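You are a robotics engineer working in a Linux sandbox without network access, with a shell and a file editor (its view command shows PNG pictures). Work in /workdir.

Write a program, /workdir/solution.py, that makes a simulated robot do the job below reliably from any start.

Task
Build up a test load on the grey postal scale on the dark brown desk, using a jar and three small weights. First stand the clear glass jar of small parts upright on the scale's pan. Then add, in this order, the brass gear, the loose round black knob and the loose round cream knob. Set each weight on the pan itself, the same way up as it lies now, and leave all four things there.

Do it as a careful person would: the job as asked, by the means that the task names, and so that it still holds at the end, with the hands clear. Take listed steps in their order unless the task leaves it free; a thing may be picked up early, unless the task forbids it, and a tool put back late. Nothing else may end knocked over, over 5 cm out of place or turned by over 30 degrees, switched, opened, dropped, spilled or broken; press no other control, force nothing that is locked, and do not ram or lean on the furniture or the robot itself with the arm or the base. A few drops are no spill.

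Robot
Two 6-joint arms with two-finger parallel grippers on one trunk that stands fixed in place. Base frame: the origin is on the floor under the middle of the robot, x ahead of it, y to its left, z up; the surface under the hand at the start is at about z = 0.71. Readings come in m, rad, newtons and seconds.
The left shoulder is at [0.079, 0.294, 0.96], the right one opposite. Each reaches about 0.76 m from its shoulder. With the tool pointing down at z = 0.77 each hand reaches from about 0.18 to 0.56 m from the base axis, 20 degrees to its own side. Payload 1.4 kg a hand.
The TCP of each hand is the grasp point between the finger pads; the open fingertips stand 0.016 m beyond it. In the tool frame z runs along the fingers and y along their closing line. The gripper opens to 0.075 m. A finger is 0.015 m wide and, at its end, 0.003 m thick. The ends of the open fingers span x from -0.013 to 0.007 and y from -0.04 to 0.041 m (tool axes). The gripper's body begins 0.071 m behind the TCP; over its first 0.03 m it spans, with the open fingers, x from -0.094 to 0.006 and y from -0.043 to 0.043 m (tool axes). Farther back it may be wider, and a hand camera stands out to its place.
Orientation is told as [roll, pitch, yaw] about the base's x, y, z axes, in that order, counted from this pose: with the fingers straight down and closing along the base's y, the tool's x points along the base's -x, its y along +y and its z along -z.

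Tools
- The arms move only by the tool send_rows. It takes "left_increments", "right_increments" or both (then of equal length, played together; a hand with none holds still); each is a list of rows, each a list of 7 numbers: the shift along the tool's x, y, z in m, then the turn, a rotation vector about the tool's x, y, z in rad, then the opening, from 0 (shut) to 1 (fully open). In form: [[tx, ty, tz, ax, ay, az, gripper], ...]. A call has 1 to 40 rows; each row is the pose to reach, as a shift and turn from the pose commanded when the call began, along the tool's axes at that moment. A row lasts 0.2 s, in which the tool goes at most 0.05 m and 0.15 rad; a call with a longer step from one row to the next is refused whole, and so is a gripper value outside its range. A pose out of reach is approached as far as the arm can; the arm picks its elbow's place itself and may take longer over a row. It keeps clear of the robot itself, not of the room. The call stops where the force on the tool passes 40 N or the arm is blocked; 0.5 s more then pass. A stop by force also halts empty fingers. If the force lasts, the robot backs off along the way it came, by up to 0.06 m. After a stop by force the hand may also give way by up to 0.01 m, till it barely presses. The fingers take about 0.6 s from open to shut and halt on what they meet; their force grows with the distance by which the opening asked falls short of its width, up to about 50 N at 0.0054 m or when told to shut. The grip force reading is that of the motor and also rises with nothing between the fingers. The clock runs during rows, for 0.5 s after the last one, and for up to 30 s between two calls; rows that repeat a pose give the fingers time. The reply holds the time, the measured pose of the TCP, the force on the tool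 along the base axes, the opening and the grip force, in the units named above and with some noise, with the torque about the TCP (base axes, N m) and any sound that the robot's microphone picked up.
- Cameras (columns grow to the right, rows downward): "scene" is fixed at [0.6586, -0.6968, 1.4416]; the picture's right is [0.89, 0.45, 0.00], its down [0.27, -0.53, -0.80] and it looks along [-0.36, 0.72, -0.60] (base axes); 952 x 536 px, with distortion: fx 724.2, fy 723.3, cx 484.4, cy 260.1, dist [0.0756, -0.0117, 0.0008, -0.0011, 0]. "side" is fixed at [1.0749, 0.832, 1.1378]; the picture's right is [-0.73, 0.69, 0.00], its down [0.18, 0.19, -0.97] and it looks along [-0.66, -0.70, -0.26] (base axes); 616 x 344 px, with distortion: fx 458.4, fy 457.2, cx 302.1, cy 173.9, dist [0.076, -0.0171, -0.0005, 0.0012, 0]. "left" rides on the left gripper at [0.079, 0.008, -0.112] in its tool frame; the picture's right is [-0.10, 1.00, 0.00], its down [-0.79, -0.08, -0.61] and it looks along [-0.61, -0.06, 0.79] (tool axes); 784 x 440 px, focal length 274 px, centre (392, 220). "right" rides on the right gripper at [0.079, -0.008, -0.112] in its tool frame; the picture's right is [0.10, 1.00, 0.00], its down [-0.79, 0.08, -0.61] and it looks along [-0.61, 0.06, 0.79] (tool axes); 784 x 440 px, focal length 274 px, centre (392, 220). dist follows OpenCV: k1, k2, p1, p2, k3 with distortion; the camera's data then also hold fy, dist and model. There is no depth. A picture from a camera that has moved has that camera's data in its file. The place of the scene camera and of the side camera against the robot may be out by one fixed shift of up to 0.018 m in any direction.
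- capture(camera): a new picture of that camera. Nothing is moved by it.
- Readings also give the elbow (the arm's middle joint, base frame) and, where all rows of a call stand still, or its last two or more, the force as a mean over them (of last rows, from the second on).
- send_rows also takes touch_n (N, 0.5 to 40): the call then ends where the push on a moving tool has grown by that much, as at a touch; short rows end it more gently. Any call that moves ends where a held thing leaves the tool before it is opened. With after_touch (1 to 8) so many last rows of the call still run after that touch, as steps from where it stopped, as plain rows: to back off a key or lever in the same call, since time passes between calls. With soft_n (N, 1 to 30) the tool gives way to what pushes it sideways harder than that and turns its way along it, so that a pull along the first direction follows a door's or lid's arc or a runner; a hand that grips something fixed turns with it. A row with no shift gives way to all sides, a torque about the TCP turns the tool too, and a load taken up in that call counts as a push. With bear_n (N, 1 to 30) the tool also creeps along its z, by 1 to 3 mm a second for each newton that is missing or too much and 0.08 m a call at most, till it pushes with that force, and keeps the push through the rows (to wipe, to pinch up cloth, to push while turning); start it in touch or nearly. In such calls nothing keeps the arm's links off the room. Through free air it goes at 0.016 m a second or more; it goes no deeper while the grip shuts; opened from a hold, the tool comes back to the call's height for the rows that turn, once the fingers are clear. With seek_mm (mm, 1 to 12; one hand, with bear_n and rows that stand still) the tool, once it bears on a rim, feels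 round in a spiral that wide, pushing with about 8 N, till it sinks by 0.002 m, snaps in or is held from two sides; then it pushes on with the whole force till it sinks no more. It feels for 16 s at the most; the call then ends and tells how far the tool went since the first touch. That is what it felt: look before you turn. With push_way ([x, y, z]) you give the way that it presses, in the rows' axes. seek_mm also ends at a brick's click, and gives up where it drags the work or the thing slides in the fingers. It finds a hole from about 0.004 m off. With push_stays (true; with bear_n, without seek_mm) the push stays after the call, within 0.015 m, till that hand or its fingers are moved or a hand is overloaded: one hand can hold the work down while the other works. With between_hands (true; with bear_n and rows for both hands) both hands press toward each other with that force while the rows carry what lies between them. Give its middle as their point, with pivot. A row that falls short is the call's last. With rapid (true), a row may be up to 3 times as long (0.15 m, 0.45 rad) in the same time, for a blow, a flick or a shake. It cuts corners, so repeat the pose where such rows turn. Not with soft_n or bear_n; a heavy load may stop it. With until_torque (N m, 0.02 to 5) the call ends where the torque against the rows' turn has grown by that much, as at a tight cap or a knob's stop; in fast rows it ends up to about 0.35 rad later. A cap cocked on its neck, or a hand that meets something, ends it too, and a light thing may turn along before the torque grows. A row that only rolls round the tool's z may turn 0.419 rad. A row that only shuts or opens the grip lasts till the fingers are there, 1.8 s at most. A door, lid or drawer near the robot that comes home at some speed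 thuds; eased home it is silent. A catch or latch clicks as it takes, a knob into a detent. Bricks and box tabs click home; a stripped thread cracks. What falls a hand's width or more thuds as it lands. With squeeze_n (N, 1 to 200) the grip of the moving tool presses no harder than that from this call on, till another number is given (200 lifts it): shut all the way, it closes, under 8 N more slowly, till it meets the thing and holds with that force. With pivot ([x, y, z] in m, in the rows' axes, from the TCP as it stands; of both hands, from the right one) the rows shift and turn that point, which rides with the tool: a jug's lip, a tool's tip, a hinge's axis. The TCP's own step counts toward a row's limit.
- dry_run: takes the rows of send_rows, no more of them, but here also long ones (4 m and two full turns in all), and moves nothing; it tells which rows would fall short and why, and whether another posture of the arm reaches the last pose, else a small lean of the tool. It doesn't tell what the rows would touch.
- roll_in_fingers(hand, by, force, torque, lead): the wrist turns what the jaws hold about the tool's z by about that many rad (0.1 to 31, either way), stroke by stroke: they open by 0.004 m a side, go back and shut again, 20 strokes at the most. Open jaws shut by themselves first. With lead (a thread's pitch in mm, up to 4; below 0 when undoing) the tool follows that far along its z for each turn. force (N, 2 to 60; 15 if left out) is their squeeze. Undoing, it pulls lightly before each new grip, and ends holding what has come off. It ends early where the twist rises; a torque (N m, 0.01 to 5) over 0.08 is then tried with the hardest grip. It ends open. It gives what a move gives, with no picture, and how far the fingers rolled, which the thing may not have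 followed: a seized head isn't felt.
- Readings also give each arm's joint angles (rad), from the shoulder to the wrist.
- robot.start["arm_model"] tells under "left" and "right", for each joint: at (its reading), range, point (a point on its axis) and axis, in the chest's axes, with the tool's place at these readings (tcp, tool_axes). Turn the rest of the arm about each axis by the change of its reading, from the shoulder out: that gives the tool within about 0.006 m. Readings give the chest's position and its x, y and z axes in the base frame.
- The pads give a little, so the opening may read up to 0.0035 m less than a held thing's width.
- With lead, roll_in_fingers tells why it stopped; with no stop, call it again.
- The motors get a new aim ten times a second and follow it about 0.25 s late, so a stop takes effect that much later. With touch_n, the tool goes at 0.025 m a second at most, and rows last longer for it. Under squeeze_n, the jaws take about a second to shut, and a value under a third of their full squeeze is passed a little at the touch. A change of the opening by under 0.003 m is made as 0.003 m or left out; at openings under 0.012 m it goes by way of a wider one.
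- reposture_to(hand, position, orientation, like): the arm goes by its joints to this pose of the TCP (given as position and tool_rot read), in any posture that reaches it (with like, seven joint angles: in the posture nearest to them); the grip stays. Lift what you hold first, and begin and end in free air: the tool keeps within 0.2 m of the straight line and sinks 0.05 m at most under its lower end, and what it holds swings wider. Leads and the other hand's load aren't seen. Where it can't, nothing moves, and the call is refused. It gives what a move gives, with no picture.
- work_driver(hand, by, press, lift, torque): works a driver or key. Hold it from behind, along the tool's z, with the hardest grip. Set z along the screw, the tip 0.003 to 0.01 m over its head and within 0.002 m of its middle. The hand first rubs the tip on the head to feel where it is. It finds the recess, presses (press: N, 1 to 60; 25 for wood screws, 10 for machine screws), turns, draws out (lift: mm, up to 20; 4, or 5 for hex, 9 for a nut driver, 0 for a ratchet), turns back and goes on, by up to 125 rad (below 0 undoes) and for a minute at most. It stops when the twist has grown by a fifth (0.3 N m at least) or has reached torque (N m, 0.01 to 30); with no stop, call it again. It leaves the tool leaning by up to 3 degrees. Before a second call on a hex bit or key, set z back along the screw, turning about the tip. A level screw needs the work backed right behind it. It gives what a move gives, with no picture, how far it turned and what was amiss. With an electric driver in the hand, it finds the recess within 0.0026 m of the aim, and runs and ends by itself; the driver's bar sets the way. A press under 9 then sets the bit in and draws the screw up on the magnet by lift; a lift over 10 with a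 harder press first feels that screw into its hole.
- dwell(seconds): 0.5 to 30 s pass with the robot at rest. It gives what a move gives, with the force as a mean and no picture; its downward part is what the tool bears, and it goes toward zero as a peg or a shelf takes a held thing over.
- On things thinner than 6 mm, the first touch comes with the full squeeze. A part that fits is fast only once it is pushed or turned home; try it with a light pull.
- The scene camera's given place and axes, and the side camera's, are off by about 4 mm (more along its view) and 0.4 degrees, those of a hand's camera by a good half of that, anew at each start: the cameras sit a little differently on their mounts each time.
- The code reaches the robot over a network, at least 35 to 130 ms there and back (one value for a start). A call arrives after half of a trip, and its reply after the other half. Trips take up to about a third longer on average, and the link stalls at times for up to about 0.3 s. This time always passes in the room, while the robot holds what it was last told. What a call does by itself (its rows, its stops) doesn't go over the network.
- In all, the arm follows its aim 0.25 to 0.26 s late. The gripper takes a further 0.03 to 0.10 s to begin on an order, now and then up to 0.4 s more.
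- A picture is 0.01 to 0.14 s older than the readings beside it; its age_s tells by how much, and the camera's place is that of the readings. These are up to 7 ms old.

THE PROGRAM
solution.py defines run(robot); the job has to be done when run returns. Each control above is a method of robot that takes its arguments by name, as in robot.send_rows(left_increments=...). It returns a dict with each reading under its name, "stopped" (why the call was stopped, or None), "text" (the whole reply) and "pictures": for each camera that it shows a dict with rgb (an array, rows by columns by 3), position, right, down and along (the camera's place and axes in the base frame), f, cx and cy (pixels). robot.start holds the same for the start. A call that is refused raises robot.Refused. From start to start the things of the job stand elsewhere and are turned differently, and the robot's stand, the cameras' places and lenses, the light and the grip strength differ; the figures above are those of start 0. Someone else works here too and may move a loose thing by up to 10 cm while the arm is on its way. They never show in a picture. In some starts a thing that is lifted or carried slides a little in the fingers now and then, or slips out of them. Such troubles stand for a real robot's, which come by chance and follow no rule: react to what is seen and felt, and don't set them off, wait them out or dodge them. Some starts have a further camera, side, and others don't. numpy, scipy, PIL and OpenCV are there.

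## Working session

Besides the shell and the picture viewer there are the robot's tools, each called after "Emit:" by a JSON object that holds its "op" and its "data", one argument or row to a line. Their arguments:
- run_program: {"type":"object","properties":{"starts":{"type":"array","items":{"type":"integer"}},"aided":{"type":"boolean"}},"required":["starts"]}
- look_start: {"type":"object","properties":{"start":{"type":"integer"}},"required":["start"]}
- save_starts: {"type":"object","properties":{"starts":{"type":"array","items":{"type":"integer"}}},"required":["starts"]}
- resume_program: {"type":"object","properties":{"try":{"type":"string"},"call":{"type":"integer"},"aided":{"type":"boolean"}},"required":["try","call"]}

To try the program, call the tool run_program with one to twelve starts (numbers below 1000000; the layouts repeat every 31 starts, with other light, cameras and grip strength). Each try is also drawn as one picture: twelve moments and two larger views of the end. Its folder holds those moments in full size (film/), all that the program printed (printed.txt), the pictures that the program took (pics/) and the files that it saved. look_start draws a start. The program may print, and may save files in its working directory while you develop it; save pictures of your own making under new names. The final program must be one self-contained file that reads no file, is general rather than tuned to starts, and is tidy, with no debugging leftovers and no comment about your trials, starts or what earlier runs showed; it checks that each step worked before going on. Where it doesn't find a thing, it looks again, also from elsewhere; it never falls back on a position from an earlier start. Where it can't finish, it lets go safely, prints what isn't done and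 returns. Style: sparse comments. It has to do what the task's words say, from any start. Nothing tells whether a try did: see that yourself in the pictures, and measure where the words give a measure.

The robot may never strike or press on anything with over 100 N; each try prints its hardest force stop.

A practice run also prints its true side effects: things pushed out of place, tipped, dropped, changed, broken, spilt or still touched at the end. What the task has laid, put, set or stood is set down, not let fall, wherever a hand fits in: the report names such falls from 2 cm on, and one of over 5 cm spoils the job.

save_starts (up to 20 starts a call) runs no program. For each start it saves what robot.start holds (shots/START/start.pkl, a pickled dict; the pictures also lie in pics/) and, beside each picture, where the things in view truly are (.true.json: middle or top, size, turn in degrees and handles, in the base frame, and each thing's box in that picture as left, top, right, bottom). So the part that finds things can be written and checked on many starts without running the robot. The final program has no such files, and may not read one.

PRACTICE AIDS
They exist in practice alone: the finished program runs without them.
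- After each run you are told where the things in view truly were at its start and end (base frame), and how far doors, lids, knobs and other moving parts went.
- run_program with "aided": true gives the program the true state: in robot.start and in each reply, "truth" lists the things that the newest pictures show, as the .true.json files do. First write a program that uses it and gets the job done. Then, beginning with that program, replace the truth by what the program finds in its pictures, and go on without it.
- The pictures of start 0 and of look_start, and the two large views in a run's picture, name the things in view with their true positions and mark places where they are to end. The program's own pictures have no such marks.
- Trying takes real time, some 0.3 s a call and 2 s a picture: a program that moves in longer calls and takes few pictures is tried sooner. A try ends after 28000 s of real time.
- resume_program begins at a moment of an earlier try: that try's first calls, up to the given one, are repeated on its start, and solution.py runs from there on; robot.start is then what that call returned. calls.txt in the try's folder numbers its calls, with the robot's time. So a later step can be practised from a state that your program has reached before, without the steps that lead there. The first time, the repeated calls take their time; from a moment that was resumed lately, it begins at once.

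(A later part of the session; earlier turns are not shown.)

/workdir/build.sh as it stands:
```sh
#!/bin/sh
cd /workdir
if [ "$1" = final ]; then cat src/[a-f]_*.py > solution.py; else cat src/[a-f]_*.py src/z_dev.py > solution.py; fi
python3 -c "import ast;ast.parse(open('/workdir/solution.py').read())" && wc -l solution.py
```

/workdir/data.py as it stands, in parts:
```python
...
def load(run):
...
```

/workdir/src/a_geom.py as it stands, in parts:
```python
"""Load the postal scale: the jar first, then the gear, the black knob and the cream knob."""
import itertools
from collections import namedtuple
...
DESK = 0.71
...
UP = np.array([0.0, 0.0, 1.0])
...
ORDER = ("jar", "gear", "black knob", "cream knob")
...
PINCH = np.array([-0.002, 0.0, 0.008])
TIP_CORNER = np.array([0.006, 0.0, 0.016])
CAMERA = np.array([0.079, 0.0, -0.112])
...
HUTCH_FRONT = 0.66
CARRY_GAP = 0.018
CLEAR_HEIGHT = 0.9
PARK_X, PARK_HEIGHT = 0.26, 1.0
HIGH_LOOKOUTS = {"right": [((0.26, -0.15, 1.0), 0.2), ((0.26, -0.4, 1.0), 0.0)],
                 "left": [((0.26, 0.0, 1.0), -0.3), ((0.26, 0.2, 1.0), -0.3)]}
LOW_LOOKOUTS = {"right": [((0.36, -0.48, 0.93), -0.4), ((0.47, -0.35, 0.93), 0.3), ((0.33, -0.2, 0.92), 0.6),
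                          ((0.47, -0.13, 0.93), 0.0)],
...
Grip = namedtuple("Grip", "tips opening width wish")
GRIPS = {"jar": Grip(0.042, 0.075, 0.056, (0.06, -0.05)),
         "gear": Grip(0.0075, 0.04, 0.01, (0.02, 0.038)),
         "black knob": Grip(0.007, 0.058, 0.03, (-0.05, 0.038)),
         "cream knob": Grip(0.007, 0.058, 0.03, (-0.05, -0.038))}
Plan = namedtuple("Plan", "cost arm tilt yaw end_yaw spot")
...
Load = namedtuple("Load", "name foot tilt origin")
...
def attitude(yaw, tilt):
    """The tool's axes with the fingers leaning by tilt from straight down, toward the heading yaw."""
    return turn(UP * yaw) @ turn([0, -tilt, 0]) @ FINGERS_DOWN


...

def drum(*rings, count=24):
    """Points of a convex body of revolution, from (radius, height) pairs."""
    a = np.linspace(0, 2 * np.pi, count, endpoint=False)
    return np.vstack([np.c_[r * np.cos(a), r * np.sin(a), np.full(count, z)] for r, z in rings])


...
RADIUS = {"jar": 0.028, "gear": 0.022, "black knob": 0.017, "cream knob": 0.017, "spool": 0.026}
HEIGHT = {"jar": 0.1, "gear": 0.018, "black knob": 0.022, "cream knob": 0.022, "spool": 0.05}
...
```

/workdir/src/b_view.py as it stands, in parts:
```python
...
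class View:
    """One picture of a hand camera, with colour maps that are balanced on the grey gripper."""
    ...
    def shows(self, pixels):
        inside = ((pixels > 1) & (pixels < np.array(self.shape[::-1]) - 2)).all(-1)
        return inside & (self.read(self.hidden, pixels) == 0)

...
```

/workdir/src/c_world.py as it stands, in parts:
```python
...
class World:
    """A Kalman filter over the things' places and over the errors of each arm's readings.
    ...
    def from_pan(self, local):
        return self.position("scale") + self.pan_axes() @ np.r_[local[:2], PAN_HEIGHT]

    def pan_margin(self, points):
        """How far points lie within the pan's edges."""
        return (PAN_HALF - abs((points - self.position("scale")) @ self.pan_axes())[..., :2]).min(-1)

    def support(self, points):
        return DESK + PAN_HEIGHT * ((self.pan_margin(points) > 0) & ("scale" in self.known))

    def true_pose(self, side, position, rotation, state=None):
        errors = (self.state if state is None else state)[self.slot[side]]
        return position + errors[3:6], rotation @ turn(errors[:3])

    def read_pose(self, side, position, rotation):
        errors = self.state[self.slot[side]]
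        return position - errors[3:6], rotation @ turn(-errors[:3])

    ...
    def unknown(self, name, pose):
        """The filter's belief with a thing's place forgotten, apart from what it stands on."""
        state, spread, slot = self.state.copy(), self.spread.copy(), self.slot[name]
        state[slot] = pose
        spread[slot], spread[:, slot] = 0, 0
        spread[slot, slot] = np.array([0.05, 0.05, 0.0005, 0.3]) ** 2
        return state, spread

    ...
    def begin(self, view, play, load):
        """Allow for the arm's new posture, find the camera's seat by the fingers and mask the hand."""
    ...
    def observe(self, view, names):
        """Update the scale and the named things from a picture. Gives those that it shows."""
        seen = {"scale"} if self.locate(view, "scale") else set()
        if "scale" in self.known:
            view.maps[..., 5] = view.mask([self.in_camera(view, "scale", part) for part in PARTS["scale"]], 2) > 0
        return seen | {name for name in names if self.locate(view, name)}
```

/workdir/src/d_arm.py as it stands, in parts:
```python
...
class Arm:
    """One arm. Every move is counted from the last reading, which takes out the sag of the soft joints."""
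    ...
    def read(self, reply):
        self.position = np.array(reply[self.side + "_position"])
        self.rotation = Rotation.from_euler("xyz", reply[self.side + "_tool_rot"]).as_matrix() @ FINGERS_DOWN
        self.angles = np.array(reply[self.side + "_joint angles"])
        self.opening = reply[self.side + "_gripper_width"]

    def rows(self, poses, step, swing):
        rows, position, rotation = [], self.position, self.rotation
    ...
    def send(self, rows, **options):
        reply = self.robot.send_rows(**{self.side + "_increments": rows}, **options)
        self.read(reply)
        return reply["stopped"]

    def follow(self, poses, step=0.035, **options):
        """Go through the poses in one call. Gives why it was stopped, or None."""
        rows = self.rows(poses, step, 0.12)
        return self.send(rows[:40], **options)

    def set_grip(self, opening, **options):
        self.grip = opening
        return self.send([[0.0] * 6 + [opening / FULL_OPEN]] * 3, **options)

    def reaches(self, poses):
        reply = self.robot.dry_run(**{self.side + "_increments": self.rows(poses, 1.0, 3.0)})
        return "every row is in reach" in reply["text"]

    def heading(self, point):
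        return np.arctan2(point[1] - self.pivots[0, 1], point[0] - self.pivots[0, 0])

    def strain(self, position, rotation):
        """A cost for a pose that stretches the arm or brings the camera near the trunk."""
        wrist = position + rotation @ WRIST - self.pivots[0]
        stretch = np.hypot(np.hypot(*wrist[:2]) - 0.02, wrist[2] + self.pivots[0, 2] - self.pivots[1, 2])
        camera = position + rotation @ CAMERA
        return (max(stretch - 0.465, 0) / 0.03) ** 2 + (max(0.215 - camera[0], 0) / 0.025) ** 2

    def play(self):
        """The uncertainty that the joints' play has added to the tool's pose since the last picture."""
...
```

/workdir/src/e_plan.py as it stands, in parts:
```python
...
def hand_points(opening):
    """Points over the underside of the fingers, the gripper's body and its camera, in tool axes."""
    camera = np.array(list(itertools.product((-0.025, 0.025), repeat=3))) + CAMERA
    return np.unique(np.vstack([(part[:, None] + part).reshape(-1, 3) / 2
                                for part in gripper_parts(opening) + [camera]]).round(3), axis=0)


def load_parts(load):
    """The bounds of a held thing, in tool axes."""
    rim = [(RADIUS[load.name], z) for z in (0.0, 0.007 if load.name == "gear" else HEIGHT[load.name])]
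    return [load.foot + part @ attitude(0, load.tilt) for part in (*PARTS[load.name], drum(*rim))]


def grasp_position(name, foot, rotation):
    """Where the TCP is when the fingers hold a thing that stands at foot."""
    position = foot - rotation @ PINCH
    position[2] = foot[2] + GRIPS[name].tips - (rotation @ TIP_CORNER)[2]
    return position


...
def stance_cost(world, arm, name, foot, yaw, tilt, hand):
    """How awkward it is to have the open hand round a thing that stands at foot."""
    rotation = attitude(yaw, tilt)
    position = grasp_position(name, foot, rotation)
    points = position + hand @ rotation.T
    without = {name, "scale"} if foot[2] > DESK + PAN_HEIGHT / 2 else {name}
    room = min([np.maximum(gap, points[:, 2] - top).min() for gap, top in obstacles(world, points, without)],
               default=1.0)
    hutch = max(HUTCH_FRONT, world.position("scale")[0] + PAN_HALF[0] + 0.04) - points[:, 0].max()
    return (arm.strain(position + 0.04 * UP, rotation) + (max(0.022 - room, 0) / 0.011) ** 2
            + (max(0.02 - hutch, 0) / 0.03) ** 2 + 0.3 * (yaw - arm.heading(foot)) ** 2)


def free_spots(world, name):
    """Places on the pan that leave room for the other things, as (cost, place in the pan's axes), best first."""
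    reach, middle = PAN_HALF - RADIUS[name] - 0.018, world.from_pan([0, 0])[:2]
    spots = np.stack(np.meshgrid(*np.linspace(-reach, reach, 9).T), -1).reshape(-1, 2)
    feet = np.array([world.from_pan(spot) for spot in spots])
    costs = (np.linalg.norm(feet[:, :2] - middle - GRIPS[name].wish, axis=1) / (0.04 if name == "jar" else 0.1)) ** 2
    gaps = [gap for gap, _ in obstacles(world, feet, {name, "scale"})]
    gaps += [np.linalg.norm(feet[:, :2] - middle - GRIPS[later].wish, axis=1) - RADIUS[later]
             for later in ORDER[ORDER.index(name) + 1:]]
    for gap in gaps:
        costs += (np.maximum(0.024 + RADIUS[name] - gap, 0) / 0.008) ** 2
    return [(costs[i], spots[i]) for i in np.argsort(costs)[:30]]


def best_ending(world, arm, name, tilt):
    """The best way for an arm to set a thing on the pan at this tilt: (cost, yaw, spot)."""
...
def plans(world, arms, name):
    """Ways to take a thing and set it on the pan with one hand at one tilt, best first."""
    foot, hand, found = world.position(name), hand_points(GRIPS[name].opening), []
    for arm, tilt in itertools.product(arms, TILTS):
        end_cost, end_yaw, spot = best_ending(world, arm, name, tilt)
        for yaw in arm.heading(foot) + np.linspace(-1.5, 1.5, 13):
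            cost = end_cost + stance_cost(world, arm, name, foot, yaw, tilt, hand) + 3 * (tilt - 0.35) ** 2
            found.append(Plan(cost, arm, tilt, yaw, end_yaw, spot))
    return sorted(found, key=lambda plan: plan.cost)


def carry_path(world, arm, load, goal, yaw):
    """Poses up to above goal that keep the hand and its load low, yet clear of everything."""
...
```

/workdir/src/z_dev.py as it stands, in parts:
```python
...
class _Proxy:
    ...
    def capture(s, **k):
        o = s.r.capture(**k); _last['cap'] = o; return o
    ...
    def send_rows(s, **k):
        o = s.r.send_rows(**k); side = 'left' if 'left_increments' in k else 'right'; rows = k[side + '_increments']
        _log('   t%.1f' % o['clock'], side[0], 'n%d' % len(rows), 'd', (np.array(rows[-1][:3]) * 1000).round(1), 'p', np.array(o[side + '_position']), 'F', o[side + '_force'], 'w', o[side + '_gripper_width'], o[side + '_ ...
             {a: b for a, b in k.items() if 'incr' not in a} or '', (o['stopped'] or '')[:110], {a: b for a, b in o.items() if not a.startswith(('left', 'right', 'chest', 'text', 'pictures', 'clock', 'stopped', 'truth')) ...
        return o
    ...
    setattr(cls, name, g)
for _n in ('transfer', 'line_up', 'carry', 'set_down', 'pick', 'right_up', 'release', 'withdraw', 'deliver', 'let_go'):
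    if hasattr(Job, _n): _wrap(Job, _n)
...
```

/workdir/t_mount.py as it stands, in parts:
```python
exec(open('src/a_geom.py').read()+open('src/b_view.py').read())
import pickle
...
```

```bash
cd /workdir && cp -r src src_009 && python3 - <<'E'
import re
def sub(f,a,b):
    s=open(f).read(); assert s.count(a)==1,(f,a,s.count(a)); open(f,'w').write(s.replace(a,b))
g='src/a_geom.py'
sub(g,'''CARRY_GAP = 0.018
CLEAR_HEIGHT = 0.9
PARK_X, PARK_HEIGHT = 0.26, 1.0
''','''CARRY_GAP = 0.018
CLEAR_HEIGHT = 0.9
PRESSING = 7.0
STIFFNESS = 1500.0
HOMES = {"left": np.array([0.25, 0.35, 1.0]), "right": np.array([0.25, -0.35, 1.0])}
''')
sub(g,'Grip(0.0075, 0.04, 0.01,','Grip(0.008, 0.04, 0.01,')
d='src/d_arm.py'
sub(d,'''        self.opening = reply[self.side + "_gripper_width"]
''','''        self.opening = reply[self.side + "_gripper_width"]
        self.upward_force = reply[self.side + "_force"][2]
''')
sub(d,'''        rows = self.rows(poses, step, 0.12)
        return self.send(rows[:40], **options)
''','''        return self.send(self.rows(poses, step, 0.12)[:40], **options)
''')
sub(d,'''        """A cost for a pose that stretches the arm or brings the camera near the trunk."""''','''        """A cost for a pose that stretches the arm or comes near the trunk or the other, parked hand."""''')
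sub(d,'''        return (max(stretch - 0.465, 0) / 0.03) ** 2 + (max(0.215 - camera[0], 0) / 0.025) ** 2
''','''        apart = np.linalg.norm((position - HOMES[self.side] * [1, -1, 1])[:2])
        return excess(stretch - 0.465, 0.03) + excess(0.215 - camera[0], 0.025) + excess(0.24 - apart, 0.06)
''')
sub(g,'''def drum(''','''def excess(value, unit):
    return (np.maximum(value, 0) / unit) ** 2


def drum(''')
e='src/e_plan.py'
sub(e,'''    camera = np.array(list(itertools.product((-0.025, 0.025), repeat=3))) + CAMERA
''','''    camera = np.array(list(itertools.product((-0.025, 0.025), (-0.025, 0.025), (-0.075, 0.02)))) + CAMERA
''')
sub(e,'''def grasp_position(name, foot, rotation):
    """Where the TCP is when the fingers hold a thing that stands at foot."""
    position = foot - rotation @ PINCH
    position[2] = foot[2] + GRIPS[name].tips - (rotation @ TIP_CORNER)[2]
    return position
''','''def grasp_position(name, foot, rotation, lift=0.0):
    """Where the TCP is when the fingers hold a thing that stands at foot, or are drawn back to lift above that."""
    position = foot - rotation @ PINCH
    position[2] = foot[2] + GRIPS[name].tips - (rotation @ TIP_CORNER)[2]
    return position + lift * rotation[:, 2] / rotation[2, 2]
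''')
sub(e,'''    return (arm.strain(position + 0.04 * UP, rotation) + (max(0.022 - room, 0) / 0.011) ** 2
            + (max(0.02 - hutch, 0) / 0.03) ** 2 + 0.3 * (yaw - arm.heading(foot)) ** 2)
''','''    strain = max(arm.strain(place, rotation)
                 for place in (position + 0.04 * UP, grasp_position(name, foot, rotation, 0.05)))
    return strain + excess(0.022 - room, 0.011) + excess(0.02 - hutch, 0.03) + 0.3 * (yaw - arm.heading(foot)) ** 2
''')
sub(e,'''costs += (np.maximum(0.024 + RADIUS[name] - gap, 0) / 0.008) ** 2''','''costs += excess(0.024 + RADIUS[name] - gap, 0.008)''')
E
cat > src/f_job.py <<'E'


# ---------------------------------------------------------------- the job

class Setback(Exception):
    """A step did not work out."""


class Job:
    def __init__(self, robot):
        self.robot, self.world = robot, World()
        self.arms = {side: Arm(robot, side) for side in ("left", "right")}
        self.held, self.placed, self.failures = None, [], []

    def tool(self, arm):
        return self.world.true_pose(arm.side, arm.position, arm.rotation)

    def as_read(self, arm, poses):
        return [self.world.read_pose(arm.side, *pose) for pose in poses]

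    def move(self, arm, *poses, **options):
        stopped = arm.follow(self.as_read(arm, poses), **options)
        self.check_hold(arm)
        if stopped or np.linalg.norm(self.tool(arm)[0] - poses[-1][0]) > 0.045:
            raise Setback(f"the {arm.side} arm did not get through: {stopped or 'out of reach'}")

    def ease(self, arm):
        """Take the pressure off what the hand bears on."""
        slack = np.clip((arm.upward_force - PRESSING / 3) / STIFFNESS, 0.001, 0.015)
        arm.follow([(arm.position + slack * UP, arm.rotation)])

    def settle(self, arm, position, rotation, tolerance, step=0.02):
        """Correct the tool's place till it is right. Gives False where something holds the hand up."""
        for _ in range(4):
            way = self.tool(arm)[0] - position
            if np.linalg.norm(way) < tolerance:
                break
            self.move(arm, (position, rotation), step=step)
            stuck = self.tool(arm)[0][2] - position[2] > 0.6 * way[2] > 0
            if arm.upward_force > PRESSING * (1 if stuck else 2):
                self.ease(arm)
                return False
        return True

    def rise(self, arm, height, step=0.02):
        """Go straight up till the TCP is at that height. Gives whether it got there."""
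        start, rotation = self.tool(arm)
        for _ in range(4):
            if self.tool(arm)[0][2] > height - 0.004:
                return True
            arm.follow(self.as_read(arm, [(np.r_[start[:2], height], rotation)]), step=step)
            self.check_hold(arm)
        return self.tool(arm)[0][2] > height - 0.007

    def park(self, arm):
        home = HOMES[arm.side]
        if np.linalg.norm(arm.position - home) > 0.04:
            self.rise(arm, CLEAR_HEIGHT)
            arm.follow([(home, attitude(arm.heading(home), 0.35))], step=0.045)

    def look(self, arm):
        picture = self.robot.capture(camera=arm.side)["pictures"][arm.side]
        view = View(arm.side, picture, arm.position, arm.rotation, arm.opening)
        self.world.begin(view, arm.play(), load_parts(self.held) if self.held else [])
        return self.world.observe(view, [name for name in RADIUS if not (self.held and name == self.held.name)])

    def sees(self, arm, name):
        return name in self.look(arm) or name in self.look(arm)

    def tour(self, lookouts):
        """Look over the desk from one lookout after the other, giving what each picture shows."""
        for side, position, yaw in lookouts:
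            arm = self.arms[side]
            for other in self.arms.values():
                if other is not arm:
                    self.park(other)
            self.rise(arm, CLEAR_HEIGHT)
            arm.grip = 0.004
            arm.follow([(np.array(position), attitude(yaw, 0.33))], step=0.045)
            yield self.look(arm)

    def unseen(self, names, around):
        """Those of the things that show from no lookout; the nearest to a place are tried first."""
        missing = set(names)
        for lookouts in (HIGH_LOOKOUTS, LOW_LOOKOUTS):
            for seen in self.tour(sorted(lookouts, key=lambda lookout: abs(lookout[1][1] - around[1]))):
                missing -= seen
                if not missing:
                    return missing
        return missing

    def find(self, name):
        wanted = {name, "scale"} - self.world.known
        missing = wanted and self.unseen(wanted, self.world.position(name))
        if missing:
            raise Setback(f"the {' and the '.join(missing)} could not be found")

    def choose(self, name):
        """The best plan that is in reach and unlike those that failed with the thing where it is."""
        start = self.world.position(name)
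        failed = [plan for place, plan in self.failures if np.linalg.norm(place - start) < 0.02]

        def cost(plan):
            return plan.cost + sum(0.3 + 1.5 * (abs(plan.yaw - old.yaw) + abs(plan.tilt - old.tilt) < 0.4)
                                   for old in failed if old.arm is plan.arm)

        for plan in sorted(plans(self.world, self.arms.values(), name), key=cost)[:40]:
            poses = []
            for foot, yaw in ((start, plan.yaw), (self.world.from_pan(plan.spot), plan.end_yaw)):
                rotation = attitude(yaw, plan.tilt)
                poses += [(grasp_position(name, foot + up * UP, rotation, lift), rotation)
                          for lift, up in ((0.06, 0.0), (0.0, -0.005), (0.0, 0.04))]
            for other in self.arms.values():
                if other is not plan.arm:
                    self.park(other)
            if plan.arm.reaches(self.as_read(plan.arm, poses)):
                return plan
        raise Setback(f"no arm reaches both the {name} and the pan")

    def line_up(self, plan, name, lift, tolerance):
        """Bring the open hand to lift above its grasp of a thing, guided by its camera."""
        arm, rotation = plan.arm, attitude(plan.yaw, plan.tilt)
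        for _ in range(5):
            before = self.world.position(name)
            free = self.settle(arm, grasp_position(name, before, rotation, lift), rotation, 0.6 * tolerance)
            if not self.sees(arm, name):
                self.world.known.discard(name)
                raise Setback(f"the {name} is no longer where it was")
            foot = self.world.position(name)
            if np.linalg.norm(foot - before) > 0.015 + tolerance:
                raise Setback(f"the {name} has moved")
            way = self.tool(arm)[0] - grasp_position(name, foot, rotation, lift)
            if not free and (lift or way[2] > 0.007):
                raise Setback(f"the hand met something on its way to the {name}")
            if np.linalg.norm(way * [1, 1, free]) < tolerance:
                return
        raise Setback(f"the hand did not line up with the {name}")

    def check_hold(self, arm):
        if self.held and arm.opening < 0.4 * GRIPS[self.held.name].width:
            name, self.held = self.held.name, None
            self.world.known.discard(name)
            raise Setback(f"the {name} is not in the fingers")

    def pick(self, plan, name):
        arm, grip, rotation = plan.arm, GRIPS[name], attitude(plan.yaw, plan.tilt)
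        over_top = HEIGHT[name] - grip.tips
        position = grasp_position(name, self.world.position(name), rotation, over_top + 0.06)
        arm.grip = grip.opening
        self.move(arm, (np.r_[position[:2], max(position[2], CLEAR_HEIGHT)], rotation), step=0.045)
        self.line_up(plan, name, over_top + 0.06, 0.02)
        self.line_up(plan, name, over_top + 0.015, 0.005)
        self.line_up(plan, name, 0.0, 0.004)
        arm.set_grip(0.0)
        position, rotation = self.tool(arm)
        foot = (self.world.position(name) - position) @ rotation
        self.held = Load(name, foot * [1, 0, 1], plan.tilt, (position, plan.yaw))
        self.check_hold(arm)
        self.rise(arm, position[2] + CARRY_GAP, step=0.01)
        self.look(arm)

    def carry(self, arm, goal, yaw):
        """Take the load to above goal in short legs, checking its height before each."""
        for _ in range(12):
            path = carry_path(self.world, arm, self.held, goal, yaw)
            start = path[0][0]
            if not self.rise(arm, start[2], step=0.01):
                break
            leg = [pose for pose in path if np.linalg.norm(pose[0] - start) < 0.09]
            self.move(arm, *leg[1:], step=0.025)
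            self.look(arm)
            if len(leg) == len(path):
                return
        raise Setback(f"the {self.held.name} could not be carried clear of things")

    def deliver(self, arm):
        """Carry the load over a free spot of the pan, as the hand's camera sees it, and set it down."""
        for _ in range(3):
            _, yaw, spot = best_ending(self.world, arm, self.held.name, self.held.tilt)
            rotation, scale = attitude(yaw, self.held.tilt), self.world.position("scale")
            self.carry(arm, self.world.from_pan(spot) - rotation @ self.held.foot, yaw)
            for _ in range(6):
                if np.linalg.norm(self.world.position("scale") - scale) > 0.012:
                    break
                goal = self.world.from_pan(spot) - rotation @ self.held.foot
                free = self.settle(arm, goal + 0.01 * UP, rotation, 0.003, step=0.006)
                if not self.sees(arm, "scale"):
                    self.world.known.discard("scale")
                    raise Setback("the scale is no longer where it was")
                goal = self.world.from_pan(spot) - rotation @ self.held.foot
                if np.linalg.norm((self.tool(arm)[0] - goal)[:2]) < (0.005 if free else 0.012):
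                    return self.set_down(arm, goal[2])
        raise Setback(f"the {self.held.name} did not line up with the pan")

    def lower(self, arm, height):
        """Go down till the hand is held up, at about that height of the TCP or above. Gives whether it was."""
        pressed = 0.0
        for _ in range(30):
            position, rotation = self.tool(arm)
            if position[2] < height - 0.012:
                break
            drop = np.clip(position[2] - height, 0.004, 0.01)
            arm.follow(self.as_read(arm, [(position - drop * UP, rotation)]), step=0.003)
            self.check_hold(arm)
            short = drop - (position[2] - self.tool(arm)[0][2])
            pressed = pressed + short if short > 0.5 * drop else 0.0
            if (pressed and arm.upward_force > PRESSING) or pressed > 0.02:
                self.ease(arm)
                return True
        return False

    def set_down(self, arm, height):
        if not self.lower(arm, height):
            raise Setback(f"nothing was felt under the {self.held.name}")
        self.release(arm)

    def release(self, arm):
        """Open the fingers and draw them clear."""
        position, rotation = self.tool(arm)
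        name, foot = self.held.name, position + rotation @ self.held.foot
        arm.set_grip(GRIPS[name].opening)
        self.held = None
        self.world.state, self.world.spread = self.world.unknown(name, np.r_[foot[:2], self.world.support(foot), 0])
        lift = HEIGHT[name] - GRIPS[name].tips + 0.05
        arm.follow(self.as_read(arm, [(position + lift * rotation[:, 2] / rotation[2, 2], rotation)]), step=0.015)

    def withdraw(self, arm):
        """Put back what the hand still holds, then look from above."""
        if self.held:
            with contextlib.suppress(Setback):
                self.carry(arm, *self.held.origin)
        if self.held:
            with contextlib.suppress(Setback):
                self.lower(arm, DESK - (self.tool(arm)[1] @ self.held.foot)[2])
                self.release(arm)
        self.rise(arm, CLEAR_HEIGHT)
        return self.look(arm)

    def on_pan(self, name):
        return name in self.world.known and self.world.pan_margin(self.world.position(name)) > RADIUS[name] + 0.004

    def transfer(self, name):
        self.find(name)
        start, plan = self.world.position(name), self.choose(name)
        try:
            self.pick(plan, name)
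            self.deliver(plan.arm)
        except (Setback, self.robot.Refused):
            self.failures.append((start, plan))
            self.withdraw(plan.arm)
            raise
        if name not in self.look(plan.arm) | self.withdraw(plan.arm):
            self.confirm([name])
        self.placed.append(name)

    def confirm(self, names):
        """Look for things that were set down, there and then anywhere. Gives those that show nowhere."""
        missing = self.unseen(names, self.world.position("scale"))
        if missing:
            self.world.known -= missing
            missing = self.unseen(missing, self.world.position("scale"))
            self.world.known |= missing
        return missing

    def build(self):
        """Do the job. Gives the things that are not seen to stand on the pan in the end."""
        for _ in self.tour(HIGH_LOOKOUTS):
            pass
        for _ in range(16):
            try:
                self.transfer(ORDER[len(self.placed)])
            except (Setback, self.robot.Refused) as setback:
                print(f"Setback: {setback}.")
            missing = self.confirm(ORDER) if len(self.placed) == len(ORDER) else set()
            self.placed = list(itertools.takewhile(self.on_pan, self.placed))
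            if len(self.placed) == len(ORDER):
                break
        for arm in self.arms.values():
            self.park(arm)
        return [name for name in ORDER if name in missing or name not in self.placed]


def run(robot):
    left_over = Job(robot).build()
    if left_over:
        print(f"Not done, or not seen on the pan: {', '.join(left_over)}.")
    else:
        print("The jar, the gear and both knobs stand on the pan.")
E
python3 - <<'E'
def sub(f,a,b):
    s=open(f).read(); assert s.count(a)==1,(f,a,s.count(a)); open(f,'w').write(s.replace(a,b))
g='/workdir/src/a_geom.py'
s=open(g).read();i=s.index('HIGH_LOOKOUTS');j=s.index('\n# tips:')
s=s[:i]+'''HIGH_LOOKOUTS = [("left", (0.26, 0.2, 1.0), -0.3), ("left", (0.26, 0.0, 1.0), -0.3),
                 ("right", (0.26, -0.4, 1.0), 0.0), ("right", (0.26, -0.15, 1.0), 0.2)]
LOW_LOOKOUTS = [("right", (0.36, -0.48, 0.93), -0.4), ("right", (0.47, -0.35, 0.93), 0.3),
                ("right", (0.33, -0.2, 0.92), 0.6), ("right", (0.47, -0.13, 0.93), 0.0),
                ("left", (0.33, 0.0, 0.92), -0.8), ("left", (0.47, 0.08, 0.93), -0.2),
                ("left", (0.36, 0.2, 0.93), -0.2)]
'''+s[j:]
s=s.replace('import itertools','import contextlib\nimport itertools');open(g,'w').write(s)
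sub('/workdir/src/e_plan.py','''at one tilt, best first."""
    foot, hand, found = world.position(name), hand_points(GRIPS[name].opening), []''','''at one tilt."""
    foot, hand = world.position(name), hand_points(GRIPS[name].opening)''')
sub('/workdir/src/e_plan.py','''            found.append(Plan(cost, arm, tilt, yaw, end_yaw, spot))
    return sorted(found, key=lambda plan: plan.cost)''','''            yield Plan(cost, arm, tilt, yaw, end_yaw, spot)''')
z='/workdir/src/z_dev.py'
sub(z,"'right_up', 'release', 'withdraw', 'deliver', 'let_go'","'right_up', 'release', 'withdraw', 'deliver', 'confirm', 'unseen', 'ease'")
sub(z,"if not a.startswith(('left', 'right', 'chest', 'text', 'pictures', 'clock', 'stopped', 'truth'))}","if a not in s.start and a not in ('text', 'pictures', 'stopped', 'truth') and 'mean' not in a}")
E
cat > t_plan.py <<'E'
import glob,pickle,json,time
exec(''.join(open(f).read() for f in sorted(glob.glob('src/[a-f]_*.py'))))
np.set_printoptions(precision=3,suppress=True)
class R: pass
for s in range(20):
    r=R();r.start=pickle.load(open(f'shots/{s}/start.pkl','rb'));J=Job(r);W=J.world
    th=json.load(open(f'shots/{s}/pics/000_left.true.json'))['things']
    for t,n in list(zip(th,('jar','scale','gear','black knob','cream knob')))+[(t,'spool') for t in th if t['name']=='wire spool' and t['centre'][2]<0.8]:
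        W.state[W.slot[n]]=[*t.get('centre',t.get('top'))[:2],DESK,0];W.known.add(n)
    o=[]
    for n in ORDER:
        t=time.time();p=min(plans(W,J.arms.values(),n),key=lambda p:p.cost)
        R0=attitude(p.yaw,p.tilt);R1=attitude(p.end_yaw,p.tilt);a=grasp_position(n,W.position(n),R0);b=grasp_position(n,W.from_pan(p.spot),R1)
        L=Load(n,(W.position(n)-a)@R0,p.tilt,None);p.arm.position,p.arm.rotation,p.arm.opening=a,R0,GRIPS[n].width
        path=carry_path(W,p.arm,L,b,p.end_yaw)
        o.append('%.1f %s t%.2f y%+.1f%+.1f %3d,%3d h%d'%(p.cost,p.arm.side[0],p.tilt,p.yaw-p.arm.heading(W.position(n)),p.end_yaw-p.arm.heading(W.from_pan(p.spot)),*p.spot*1000,1000*(max(x[2] for x,_ in path)-a[2])))
        W.state[W.slot[n][:3]]=W.from_pan(p.spot)
    print('%2d'%s,' | '.join(o),'%.1fs'%(time.time()-t))
E
./build.sh && OMP_NUM_THREADS=1 python3 t_plan.py
```

```text
1028 solution.py
 0 0.7 l t0.58 y+0.0+0.0  43,-33 h59 | 0.5 l t0.70 y+0.0-0.6  12, 39 h59 | 0.0 l t0.34 y+0.0+0.0 -53, 44 h59 | 0.2 l t0.58 y+0.0+0.0 -53,-44 h59 0.3s
 1 0.4 r t0.34 y+0.2+0.0  43,-33 h59 | 0.3 l t0.58 y+0.0-0.6  12, 39 h59 | 0.0 l t0.34 y+0.0+0.3 -53, 33 h59 | 1.1 r t0.46 y+0.0-0.3 -53,-44 h59 0.3s
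 2 0.4 r t0.46 y+0.0+0.0  43,-33 h59 | 1.6 r t0.70 y+0.0-0.6  12, 39 h59 | 0.1 r t0.46 y+0.0+0.3 -53, 33 h59 | 0.2 r t0.58 y+0.0+0.0 -53,-44 h59 0.3s
 3 0.4 r t0.46 y+0.0+0.0  43,-33 h59 | 0.3 l t0.58 y+0.0-0.6  12, 39 h59 | 0.0 l t0.34 y-0.3+0.0 -53, 44 h59 | 0.2 r t0.58 y+0.0+0.0 -53,-44 h59 0.3s
 4 0.7 r t0.58 y+0.0+0.0  43,-33 h59 | 0.4 l t0.58 y-0.5-0.6  12, 39 h59 | 0.0 l t0.34 y+0.0+0.0 -53, 44 h59 | 0.2 r t0.58 y+0.3+0.0 -53,-44 h59 0.3s
 5 0.5 r t0.46 y-0.5+0.0  43,-33 h59 | 0.6 l t0.70 y-0.5+0.0  12, 39 h59 | 0.0 r t0.34 y+0.0+0.0 -53, 44 h59 | 0.3 r t0.58 y+0.8+0.0 -53,-33 h59 0.3s
 6 0.5 r t0.58 y+0.0+0.0  43,-33 h59 | 0.3 l t0.58 y+0.0-0.6  12, 39 h59 | 0.0 l t0.34 y+0.2+0.0 -53, 44 h59 | 0.3 r t0.58 y+0.8+0.0 -53,-33 h59 0.3s
 7 0.4 r t0.34 y+0.0+0.0  43,-33 h59 | 0.4 l t0.70 y-0.2+0.0  12, 39 h59 | 0.2 l t0.58 y+0.0+0.3 -53, 44 h59 | 0.2 r t0.58 y+0.5+0.0 -53,-33 h59 0.3s
 8 0.7 r t0.70 y+0.0+0.0  43,-33 h59 | 1.2 l t0.70 y+0.0-0.3  12, 39 h59 | 0.1 r t0.46 y+0.0+0.0 -53, 44 h59 | 0.2 r t0.58 y+0.0+0.0 -53,-33 h59 0.3s
 9 0.6 r t0.46 y-0.2+0.0  43,-33 h59 | 0.4 l t0.70 y+0.0-0.3  12, 39 h59 | 0.0 l t0.46 y+0.0+0.0 -53, 44 h59 | 0.2 r t0.58 y-0.2+0.0 -53,-33 h59 0.3s
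10 0.4 r t0.34 y+0.0+0.0  43,-33 h59 | 0.3 l t0.58 y+0.0-0.6  12, 39 h59 | 0.2 l t0.46 y+0.0+0.0 -53, 44 h59 | 0.5 r t0.58 y+1.0+0.0 -53,-44 h59 0.3s
11 0.5 r t0.58 y+0.0+0.0  43,-33 h59 | 0.3 l t0.58 y-0.2-0.6  12, 39 h59 | 0.0 l t0.34 y+0.0+0.0 -53, 44 h59 | 0.4 r t0.46 y+0.8-0.3 -53,-44 h59 0.3s
12 1.2 r t0.70 y+0.0+0.0  43,-33 h59 | 0.4 l t0.58 y+0.0-0.6  12, 39 h59 | 0.1 l t0.46 y+0.5+0.0 -53, 33 h59 | 0.2 r t0.58 y+0.0+0.0 -53,-44 h59 0.3s
13 0.4 r t0.46 y+0.0+0.0  43,-33 h59 | 1.6 r t0.70 y+0.2-0.6  12, 39 h59 | 0.1 r t0.46 y-0.5+0.0 -53, 44 h59 | 0.4 r t0.46 y+0.8+0.0 -53,-44 h59 0.3s
14 0.7 r t0.70 y+0.0+0.0  43,-33 h59 | 0.3 l t0.58 y+0.0-0.6  12, 39 h59 | 0.0 l t0.34 y+0.0+0.0 -53, 44 h59 | 0.2 r t0.58 y+0.2+0.0 -53,-44 h59 0.3s
15 0.4 r t0.46 y+0.0+0.0  43,-33 h59 | 1.6 r t0.70 y-0.2-0.6  12, 39 h59 | 0.0 r t0.46 y+0.0+0.0 -53, 44 h59 | 0.2 r t0.58 y+0.0+0.0 -53,-33 h59 0.3s
16 0.4 r t0.46 y+0.0+0.0  43,-33 h59 | 0.4 l t0.58 y-0.5-0.6  12, 39 h59 | 0.3 l t0.46 y+0.0+0.0 -53, 44 h59 | 0.7 r t0.58 y+0.0+0.0 -53,-44 h59 0.3s
17 0.7 r t0.70 y+0.0+0.0  43,-33 h59 | 0.3 l t0.58 y+0.0-0.6  12, 39 h59 | 0.2 r t0.46 y-0.5+0.0 -53, 33 h59 | 0.2 r t0.58 y+0.2+0.0 -53,-44 h59 0.3s
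18 0.4 r t0.46 y+0.0+0.0  43,-33 h59 | 0.6 l t0.70 y+0.0+0.0  12, 39 h59 | 0.0 r t0.34 y+0.0+0.0 -53, 44 h59 | 0.3 r t0.46 y+0.5-0.3 -53,-33 h59 0.3s
19 0.5 r t0.58 y+0.0+0.0  43,-33 h59 | 0.4 l t0.58 y-0.5-0.6  12, 39 h59 | 0.0 l t0.34 y-0.3+0.0 -53, 44 h59 | 0.2 l t0.58 y-0.2+0.3 -53,-44 h59 0.3s
```

Emit:
{"op": "run_program", "data": {
  "starts": [5,12,13,14,15,16],
  "aided": true
}}

```text
start 5: the program ran to its end; ended at 568 s after 531 calls; force stops 0; side effects: none; picture: runs/010_start5/film.png
truly, at the start (base frame, m): parts jar middle [0.555, -0.381, 0.76], turned -122.0 degrees; postal scale pan top [0.53, -0.122, 0.751], turned 0.0 degrees; brass gear middle [0.298, 0.117, 0.719], turned 94.0 degrees; spare knob middle [0.379, -0.174, 0.721], turned 100.0 degrees; spare knob middle [0.333, -0.281, 0.721], turned -48.0 degrees; postal scale middle [0.53, -0.144, 0.73], turned 0.0 degrees; desk left writing slide middle [0.534, 0.0, 0.661], slid to 0.0 (shut 0.0, open 0.3); wire spool middle [0.55, -0.467, 0.735], turned 0.0 degrees; desk left top drawer middle [0.504, 0.0, 0.557], slid to 0.0 (shut 0.0, open 0.38); seat cloth middle [0.074, -0.639, 0.554], its own corners [[0.23, -0.798, 0.554], [0.231, -0.496, 0.554], [-0.072, -0.487, 0.554], [-0.074, -0.789, 0.554]], 100% lying open
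truly, at the end (base frame, m): parts jar middle [0.594, -0.15, 0.801], turned 103.0 degrees; postal scale pan top [0.53, -0.122, 0.751], turned 0.0 degrees; brass gear middle [0.537, -0.083, 0.76], turned 109.0 degrees; spare knob middle [0.379, -0.174, 0.721], turned 100.0 degrees; spare knob middle [0.333, -0.281, 0.721], turned -48.0 degrees; gooseneck lamp power switch middle [0.314, 0.674, 0.961], turned to -0.0 degrees (shut 0.0, open 18.0); gooseneck lamp middle [0.253, 0.72, 1.122], turned 0.0 degrees; book middle [0.05, 0.45, 0.671], turned 3.0 degrees; book middle [0.05, 0.45, 0.647], turned 0.0 degrees; wire spool middle [0.55, -0.467, 0.735], turned 0.0 degrees; desk microphone middle [0.05, 0.72, 1.086], turned 30.0 degrees; stiff coiled cable middle [0.26, 0.75, 0.825], turned 140.0 degrees; postal scale middle [0.53, -0.144, 0.73], turned 0.0 degrees; desk speaker middle [0.19, 0.78, 1.03], turned -20.0 degrees; stiff coiled cable middle [0.26, 0.75, 0.803], turned 70.0 degrees
truly, parts that move: desk left writing slide slides from 0 (shut) to 300 (open) mm: 0 at the start, 0 to 0 on the way, 0 at the end; desk left top drawer slides from 0 (shut) to 380 (open) mm: 0 at the start, 0 to 0 on the way, 0 at the end; gooseneck lamp power switch turns from 0 (shut) to 18 (open) degrees: -0 at the start, -0 to -0 on the way, -0 at the end; desk left file drawer slides from 0 (shut) to 400 (open) mm: 0 at the start, 0 to 0 on the way, 0 at the end
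Setback: the jar is no longer where it was.
Not done, or not seen on the pan: jar, gear, black knob, cream knob.

start 12: the program ran to its end; ended at 226 s after 211 calls; force stops 0; side effects: none; picture: runs/010_start12/film.png
truly, at the start (base frame, m): parts jar middle [0.419, -0.262, 0.76], turned -31.0 degrees; postal scale pan top [0.53, 0.083, 0.751], turned 0.0 degrees; brass gear middle [0.372, 0.199, 0.719], turned 177.0 degrees; spare knob middle [0.394, 0.057, 0.721], turned 178.0 degrees; spare knob middle [0.427, -0.154, 0.721], turned 166.0 degrees; postal scale middle [0.53, 0.061, 0.73], turned 0.0 degrees; wire spool middle [0.55, -0.262, 0.735], turned 0.0 degrees; desk left writing slide middle [0.534, 0.05, 0.661], slid to 0.0 (shut 0.0, open 0.3); bottle of varnish middle [0.76, -0.14, 0.917], turned -90.0 degrees; bottle of cement middle [0.76, 0.09, 0.912], turned -90.0 degrees; oil pen middle [0.765, -0.09, 0.942], turned -90.0 degrees; desk left top drawer middle [0.504, 0.05, 0.557], slid to 0.0 (shut 0.0, open 0.38); bottle of ink middle [0.765, 0.045, 0.935], turned -90.0 degrees; tin of flux middle [0.76, -0.025, 0.9], turned -90.0 degrees
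truly, at the end (base frame, m): parts jar middle [0.586, 0.044, 0.801], turned -3.0 degrees; postal scale pan top [0.53, 0.083, 0.751], turned 0.0 degrees; brass gear middle [0.545, 0.118, 0.76], turned 152.0 degrees; spare knob middle [0.487, 0.113, 0.762], turned 161.0 degrees; spare knob middle [0.485, 0.046, 0.762], turned 167.0 degrees; gooseneck lamp power switch middle [0.314, 0.724, 0.961], turned to -0.0 degrees (shut 0.0, open 18.0); wire spool middle [0.55, -0.262, 0.735], turned 0.0 degrees; gooseneck lamp middle [0.253, 0.77, 1.122], turned 0.0 degrees
truly, parts that move: desk left writing slide slides from 0 (shut) to 300 (open) mm: 0 at the start, 0 to 0 on the way, 0 at the end; desk left top drawer slides from 0 (shut) to 380 (open) mm: 0 at the start, 0 to 0 on the way, 0 at the end; gooseneck lamp power switch turns from 0 (shut) to 18 (open) degrees: -0 at the start, -0 to -0 on the way, -0 at the end; desk left file drawer slides from 0 (shut) to 400 (open) mm: 0 at the start, 0 to 0 on the way, 0 at the end
The jar, the gear and both knobs stand on the pan.

start 13: the program ran to its end; ended at 247 s after 205 calls; force stops 0; side effects: none; picture: runs/010_start13/film.png
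truly, at the start (base frame, m): parts jar middle [0.454, -0.422, 0.76], turned 45.0 degrees; postal scale pan top [0.53, -0.167, 0.751], turned 0.0 degrees; brass gear middle [0.324, -0.058, 0.719], turned 171.0 degrees; spare knob middle [0.391, -0.111, 0.721], turned -172.0 degrees; spare knob middle [0.321, -0.289, 0.721], turned 96.0 degrees; postal scale middle [0.53, -0.189, 0.73], turned 0.0 degrees; wire spool middle [0.55, -0.512, 0.735], turned 0.0 degrees; desk left writing slide middle [0.534, 0.0, 0.661], slid to 0.0 (shut 0.0, open 0.3)
truly, at the end (base frame, m): parts jar middle [0.581, -0.199, 0.801], turned 74.0 degrees; postal scale pan top [0.53, -0.167, 0.751], turned 0.0 degrees; brass gear middle [0.554, -0.133, 0.76], turned 60.0 degrees; spare knob middle [0.478, -0.133, 0.762], turned -134.0 degrees; spare knob middle [0.491, -0.208, 0.762], turned 62.0 degrees; gooseneck lamp power switch middle [0.314, 0.674, 0.961], turned to -0.0 degrees (shut 0.0, open 18.0); gooseneck lamp middle [0.253, 0.72, 1.122], turned 0.0 degrees; desk speaker volume knob middle [0.17, 0.725, 0.962], turned to 0.0 degrees (shut 0.0, open 180.0); book middle [0.05, 0.45, 0.671], turned 3.0 degrees; desk microphone middle [0.05, 0.72, 1.086], turned 30.0 degrees; postal scale middle [0.53, -0.189, 0.73], turned 0.0 degrees; book middle [0.05, 0.45, 0.647], turned 0.0 degrees; desk speaker middle [0.19, 0.78, 1.03], turned -20.0 degrees; wire spool middle [0.55, -0.512, 0.735], turned 0.0 degrees; stiff coiled cable middle [0.26, 0.75, 0.825], turned 140.0 degrees; stiff coiled cable middle [0.26, 0.75, 0.803], turned 70.0 degrees
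truly, parts that move: desk left writing slide slides from 0 (shut) to 300 (open) mm: 0 at the start, 0 to 0 on the way, 0 at the end; gooseneck lamp power switch turns from 0 (shut) to 18 (open) degrees: -0 at the start, -0 to -0 on the way, -0 at the end; desk speaker volume knob turns from 0 (shut) to 180 (open) degrees: 0 at the start, 0 to 0 on the way, 0 at the end; desk left top drawer slides from 0 (shut) to 380 (open) mm: 0 at the start, 0 to 0 on the way, 0 at the end; desk left file drawer slides from 0 (shut) to 400 (open) mm: 0 at the start, 0 to 0 on the way, 0 at the end
Setback: the scale is no longer where it was.
The jar, the gear and both knobs stand on the pan.

start 14: the program ran to its end; ended at 281 s after 272 calls; force stops 0; side effects: none; picture: runs/010_start14/film.png
truly, at the start (base frame, m): parts jar middle [0.43, -0.249, 0.76], turned 165.0 degrees; postal scale pan top [0.53, 0.024, 0.751], turned 0.0 degrees; brass gear middle [0.495, 0.188, 0.719], turned -76.0 degrees; spare knob middle [0.323, 0.064, 0.721], turned -81.0 degrees; spare knob middle [0.307, -0.084, 0.721], turned -102.0 degrees; postal scale middle [0.53, 0.002, 0.73], turned 0.0 degrees; wire spool middle [0.55, -0.321, 0.735], turned 0.0 degrees; desk left writing slide middle [0.534, 0.0, 0.661], slid to 0.0 (shut 0.0, open 0.3); bottle of varnish middle [0.76, -0.19, 0.917], turned -90.0 degrees; desk left top drawer middle [0.504, 0.0, 0.557], slid to 0.0 (shut 0.0, open 0.38); bottle of ink middle [0.765, -0.005, 0.935], turned -90.0 degrees
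truly, at the end (base frame, m): parts jar middle [0.586, -0.02, 0.801], turned -175.0 degrees; postal scale pan top [0.53, 0.024, 0.751], turned 0.0 degrees; brass gear middle [0.535, 0.058, 0.76], turned -120.0 degrees; spare knob middle [0.482, 0.07, 0.762], turned -68.0 degrees; spare knob middle [0.488, -0.024, 0.762], turned -65.0 degrees; gooseneck lamp power switch middle [0.314, 0.674, 0.961], turned to -0.0 degrees (shut 0.0, open 18.0); gooseneck lamp middle [0.253, 0.72, 1.122], turned 0.0 degrees; desk speaker volume knob middle [0.17, 0.725, 0.962], turned to 0.0 degrees (shut 0.0, open 180.0); wire spool middle [0.55, -0.321, 0.735], turned 0.0 degrees; desk microphone middle [0.05, 0.72, 1.086], turned 30.0 degrees; desk speaker middle [0.19, 0.78, 1.03], turned -20.0 degrees; stiff coiled cable middle [0.26, 0.75, 0.825], turned 140.0 degrees; stiff coiled cable middle [0.26, 0.75, 0.803], turned 70.0 degrees
truly, parts that move: desk left writing slide slides from 0 (shut) to 300 (open) mm: 0 at the start, 0 to 0 on the way, 0 at the end; desk left top drawer slides from 0 (shut) to 380 (open) mm: 0 at the start, 0 to 0 on the way, 0 at the end; gooseneck lamp power switch turns from 0 (shut) to 18 (open) degrees: -0 at the start, -0 to -0 on the way, -0 at the end; desk speaker volume knob turns from 0 (shut) to 180 (open) degrees: 0 at the start, 0 to 0 on the way, 0 at the end; desk left file drawer slides from 0 (shut) to 400 (open) mm: 0 at the start, 0 to 0 on the way, 0 at the end
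The jar, the gear and both knobs stand on the pan.

start 15: the program ran to its end; ended at 175 s after 151 calls; force stops 0; side effects: none; picture: runs/010_start15/film.png
truly, at the start (base frame, m): parts jar middle [0.479, -0.49, 0.76], turned 98.0 degrees; postal scale pan top [0.53, -0.182, 0.751], turned 0.0 degrees; brass gear middle [0.471, 0.015, 0.719], turned -101.0 degrees; spare knob middle [0.377, -0.119, 0.721], turned -115.0 degrees; spare knob middle [0.394, -0.208, 0.721], turned 114.0 degrees; desk left writing slide middle [0.534, 0.0, 0.661], slid to 0.0 (shut 0.0, open 0.3); wire spool middle [0.55, -0.527, 0.735], turned 0.0 degrees; postal scale middle [0.53, -0.204, 0.73], turned 0.0 degrees; seat cloth middle [0.074, -0.639, 0.554], its own corners [[0.23, -0.798, 0.554], [0.231, -0.496, 0.554], [-0.072, -0.487, 0.554], [-0.074, -0.789, 0.554]], 100% lying open; desk left top drawer middle [0.504, 0.0, 0.557], slid to 0.0 (shut 0.0, open 0.38); office chair seat middle [-0.185, -0.6, 0.744], turned to -0.0 degrees (shut 0.0, open 360.0)
truly, at the end (base frame, m): parts jar middle [0.585, -0.214, 0.801], turned 128.0 degrees; postal scale pan top [0.53, -0.182, 0.751], turned 0.0 degrees; brass gear middle [0.545, -0.145, 0.76], turned -146.0 degrees; spare knob middle [0.485, -0.145, 0.762], turned -108.0 degrees; spare knob middle [0.491, -0.225, 0.762], turned 125.0 degrees; book middle [0.05, 0.45, 0.671], turned 3.0 degrees; book middle [0.05, 0.45, 0.647], turned 0.0 degrees; postal scale middle [0.53, -0.204, 0.73], turned 0.0 degrees; wire spool middle [0.55, -0.527, 0.735], turned 0.0 degrees
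truly, parts that move: desk left writing slide slides from 0 (shut) to 300 (open) mm: 0 at the start, 0 to 0 on the way, 0 at the end; desk left top drawer slides from 0 (shut) to 380 (open) mm: 0 at the start, 0 to 0 on the way, 0 at the end; office chair seat turns from 0 (shut) to 360 (open) degrees: -0 at the start, -0 to -0 on the way, -0 at the end; desk lamp power switch turns from 0 (shut) to 18 (open) degrees: -0 at the start, -0 to -0 on the way, -0 at the end; desk left file drawer slides from 0 (shut) to 400 (open) mm: 0 at the start, 0 to 0 on the way, 0 at the end
The jar, the gear and both knobs stand on the pan.

start 16: the program ran to its end; ended at 186 s after 173 calls; force stops 0; side effects: none; picture: runs/010_start16/film.png
truly, at the start (base frame, m): parts jar middle [0.425, -0.209, 0.76], turned -92.0 degrees; postal scale pan top [0.466, 0.035, 0.751], turned 0.0 degrees; brass gear middle [0.306, 0.144, 0.719], turned -75.0 degrees; spare knob middle [0.322, 0.075, 0.721], turned -107.0 degrees; spare knob middle [0.327, -0.028, 0.721], turned -76.0 degrees; wire spool middle [0.486, -0.31, 0.735], turned 0.0 degrees; postal scale middle [0.466, 0.013, 0.73], turned 0.0 degrees
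truly, at the end (base frame, m): parts jar middle [0.516, 0.007, 0.801], turned -73.0 degrees; postal scale pan top [0.466, 0.035, 0.751], turned 0.0 degrees; brass gear middle [0.484, 0.069, 0.76], turned -78.0 degrees; spare knob middle [0.425, 0.062, 0.762], turned -81.0 degrees; spare knob middle [0.422, -0.005, 0.762], turned -86.0 degrees; wire spool middle [0.486, -0.31, 0.735], turned 0.0 degrees; gooseneck lamp power switch middle [0.314, 0.724, 0.961], turned to -0.0 degrees (shut 0.0, open 18.0); book middle [0.05, 0.5, 0.671], turned 3.0 degrees; book middle [0.05, 0.5, 0.647], turned 0.0 degrees; gooseneck lamp middle [0.253, 0.77, 1.122], turned 0.0 degrees
truly, parts that move: desk left writing slide slides from 0 (shut) to 300 (open) mm: 0 at the start, 0 to 0 on the way, 0 at the end; gooseneck lamp power switch turns from 0 (shut) to 18 (open) degrees: -0 at the start, -0 to -0 on the way, -0 at the end; desk left top drawer slides from 0 (shut) to 380 (open) mm: 0 at the start, 0 to 0 on the way, 0 at the end; desk left file drawer slides from 0 (shut) to 400 (open) mm: 0 at the start, 0 to 0 on the way, 0 at the end
Setback: the black knob is no longer where it was.
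The jar, the gear and both knobs stand on the pan.
```

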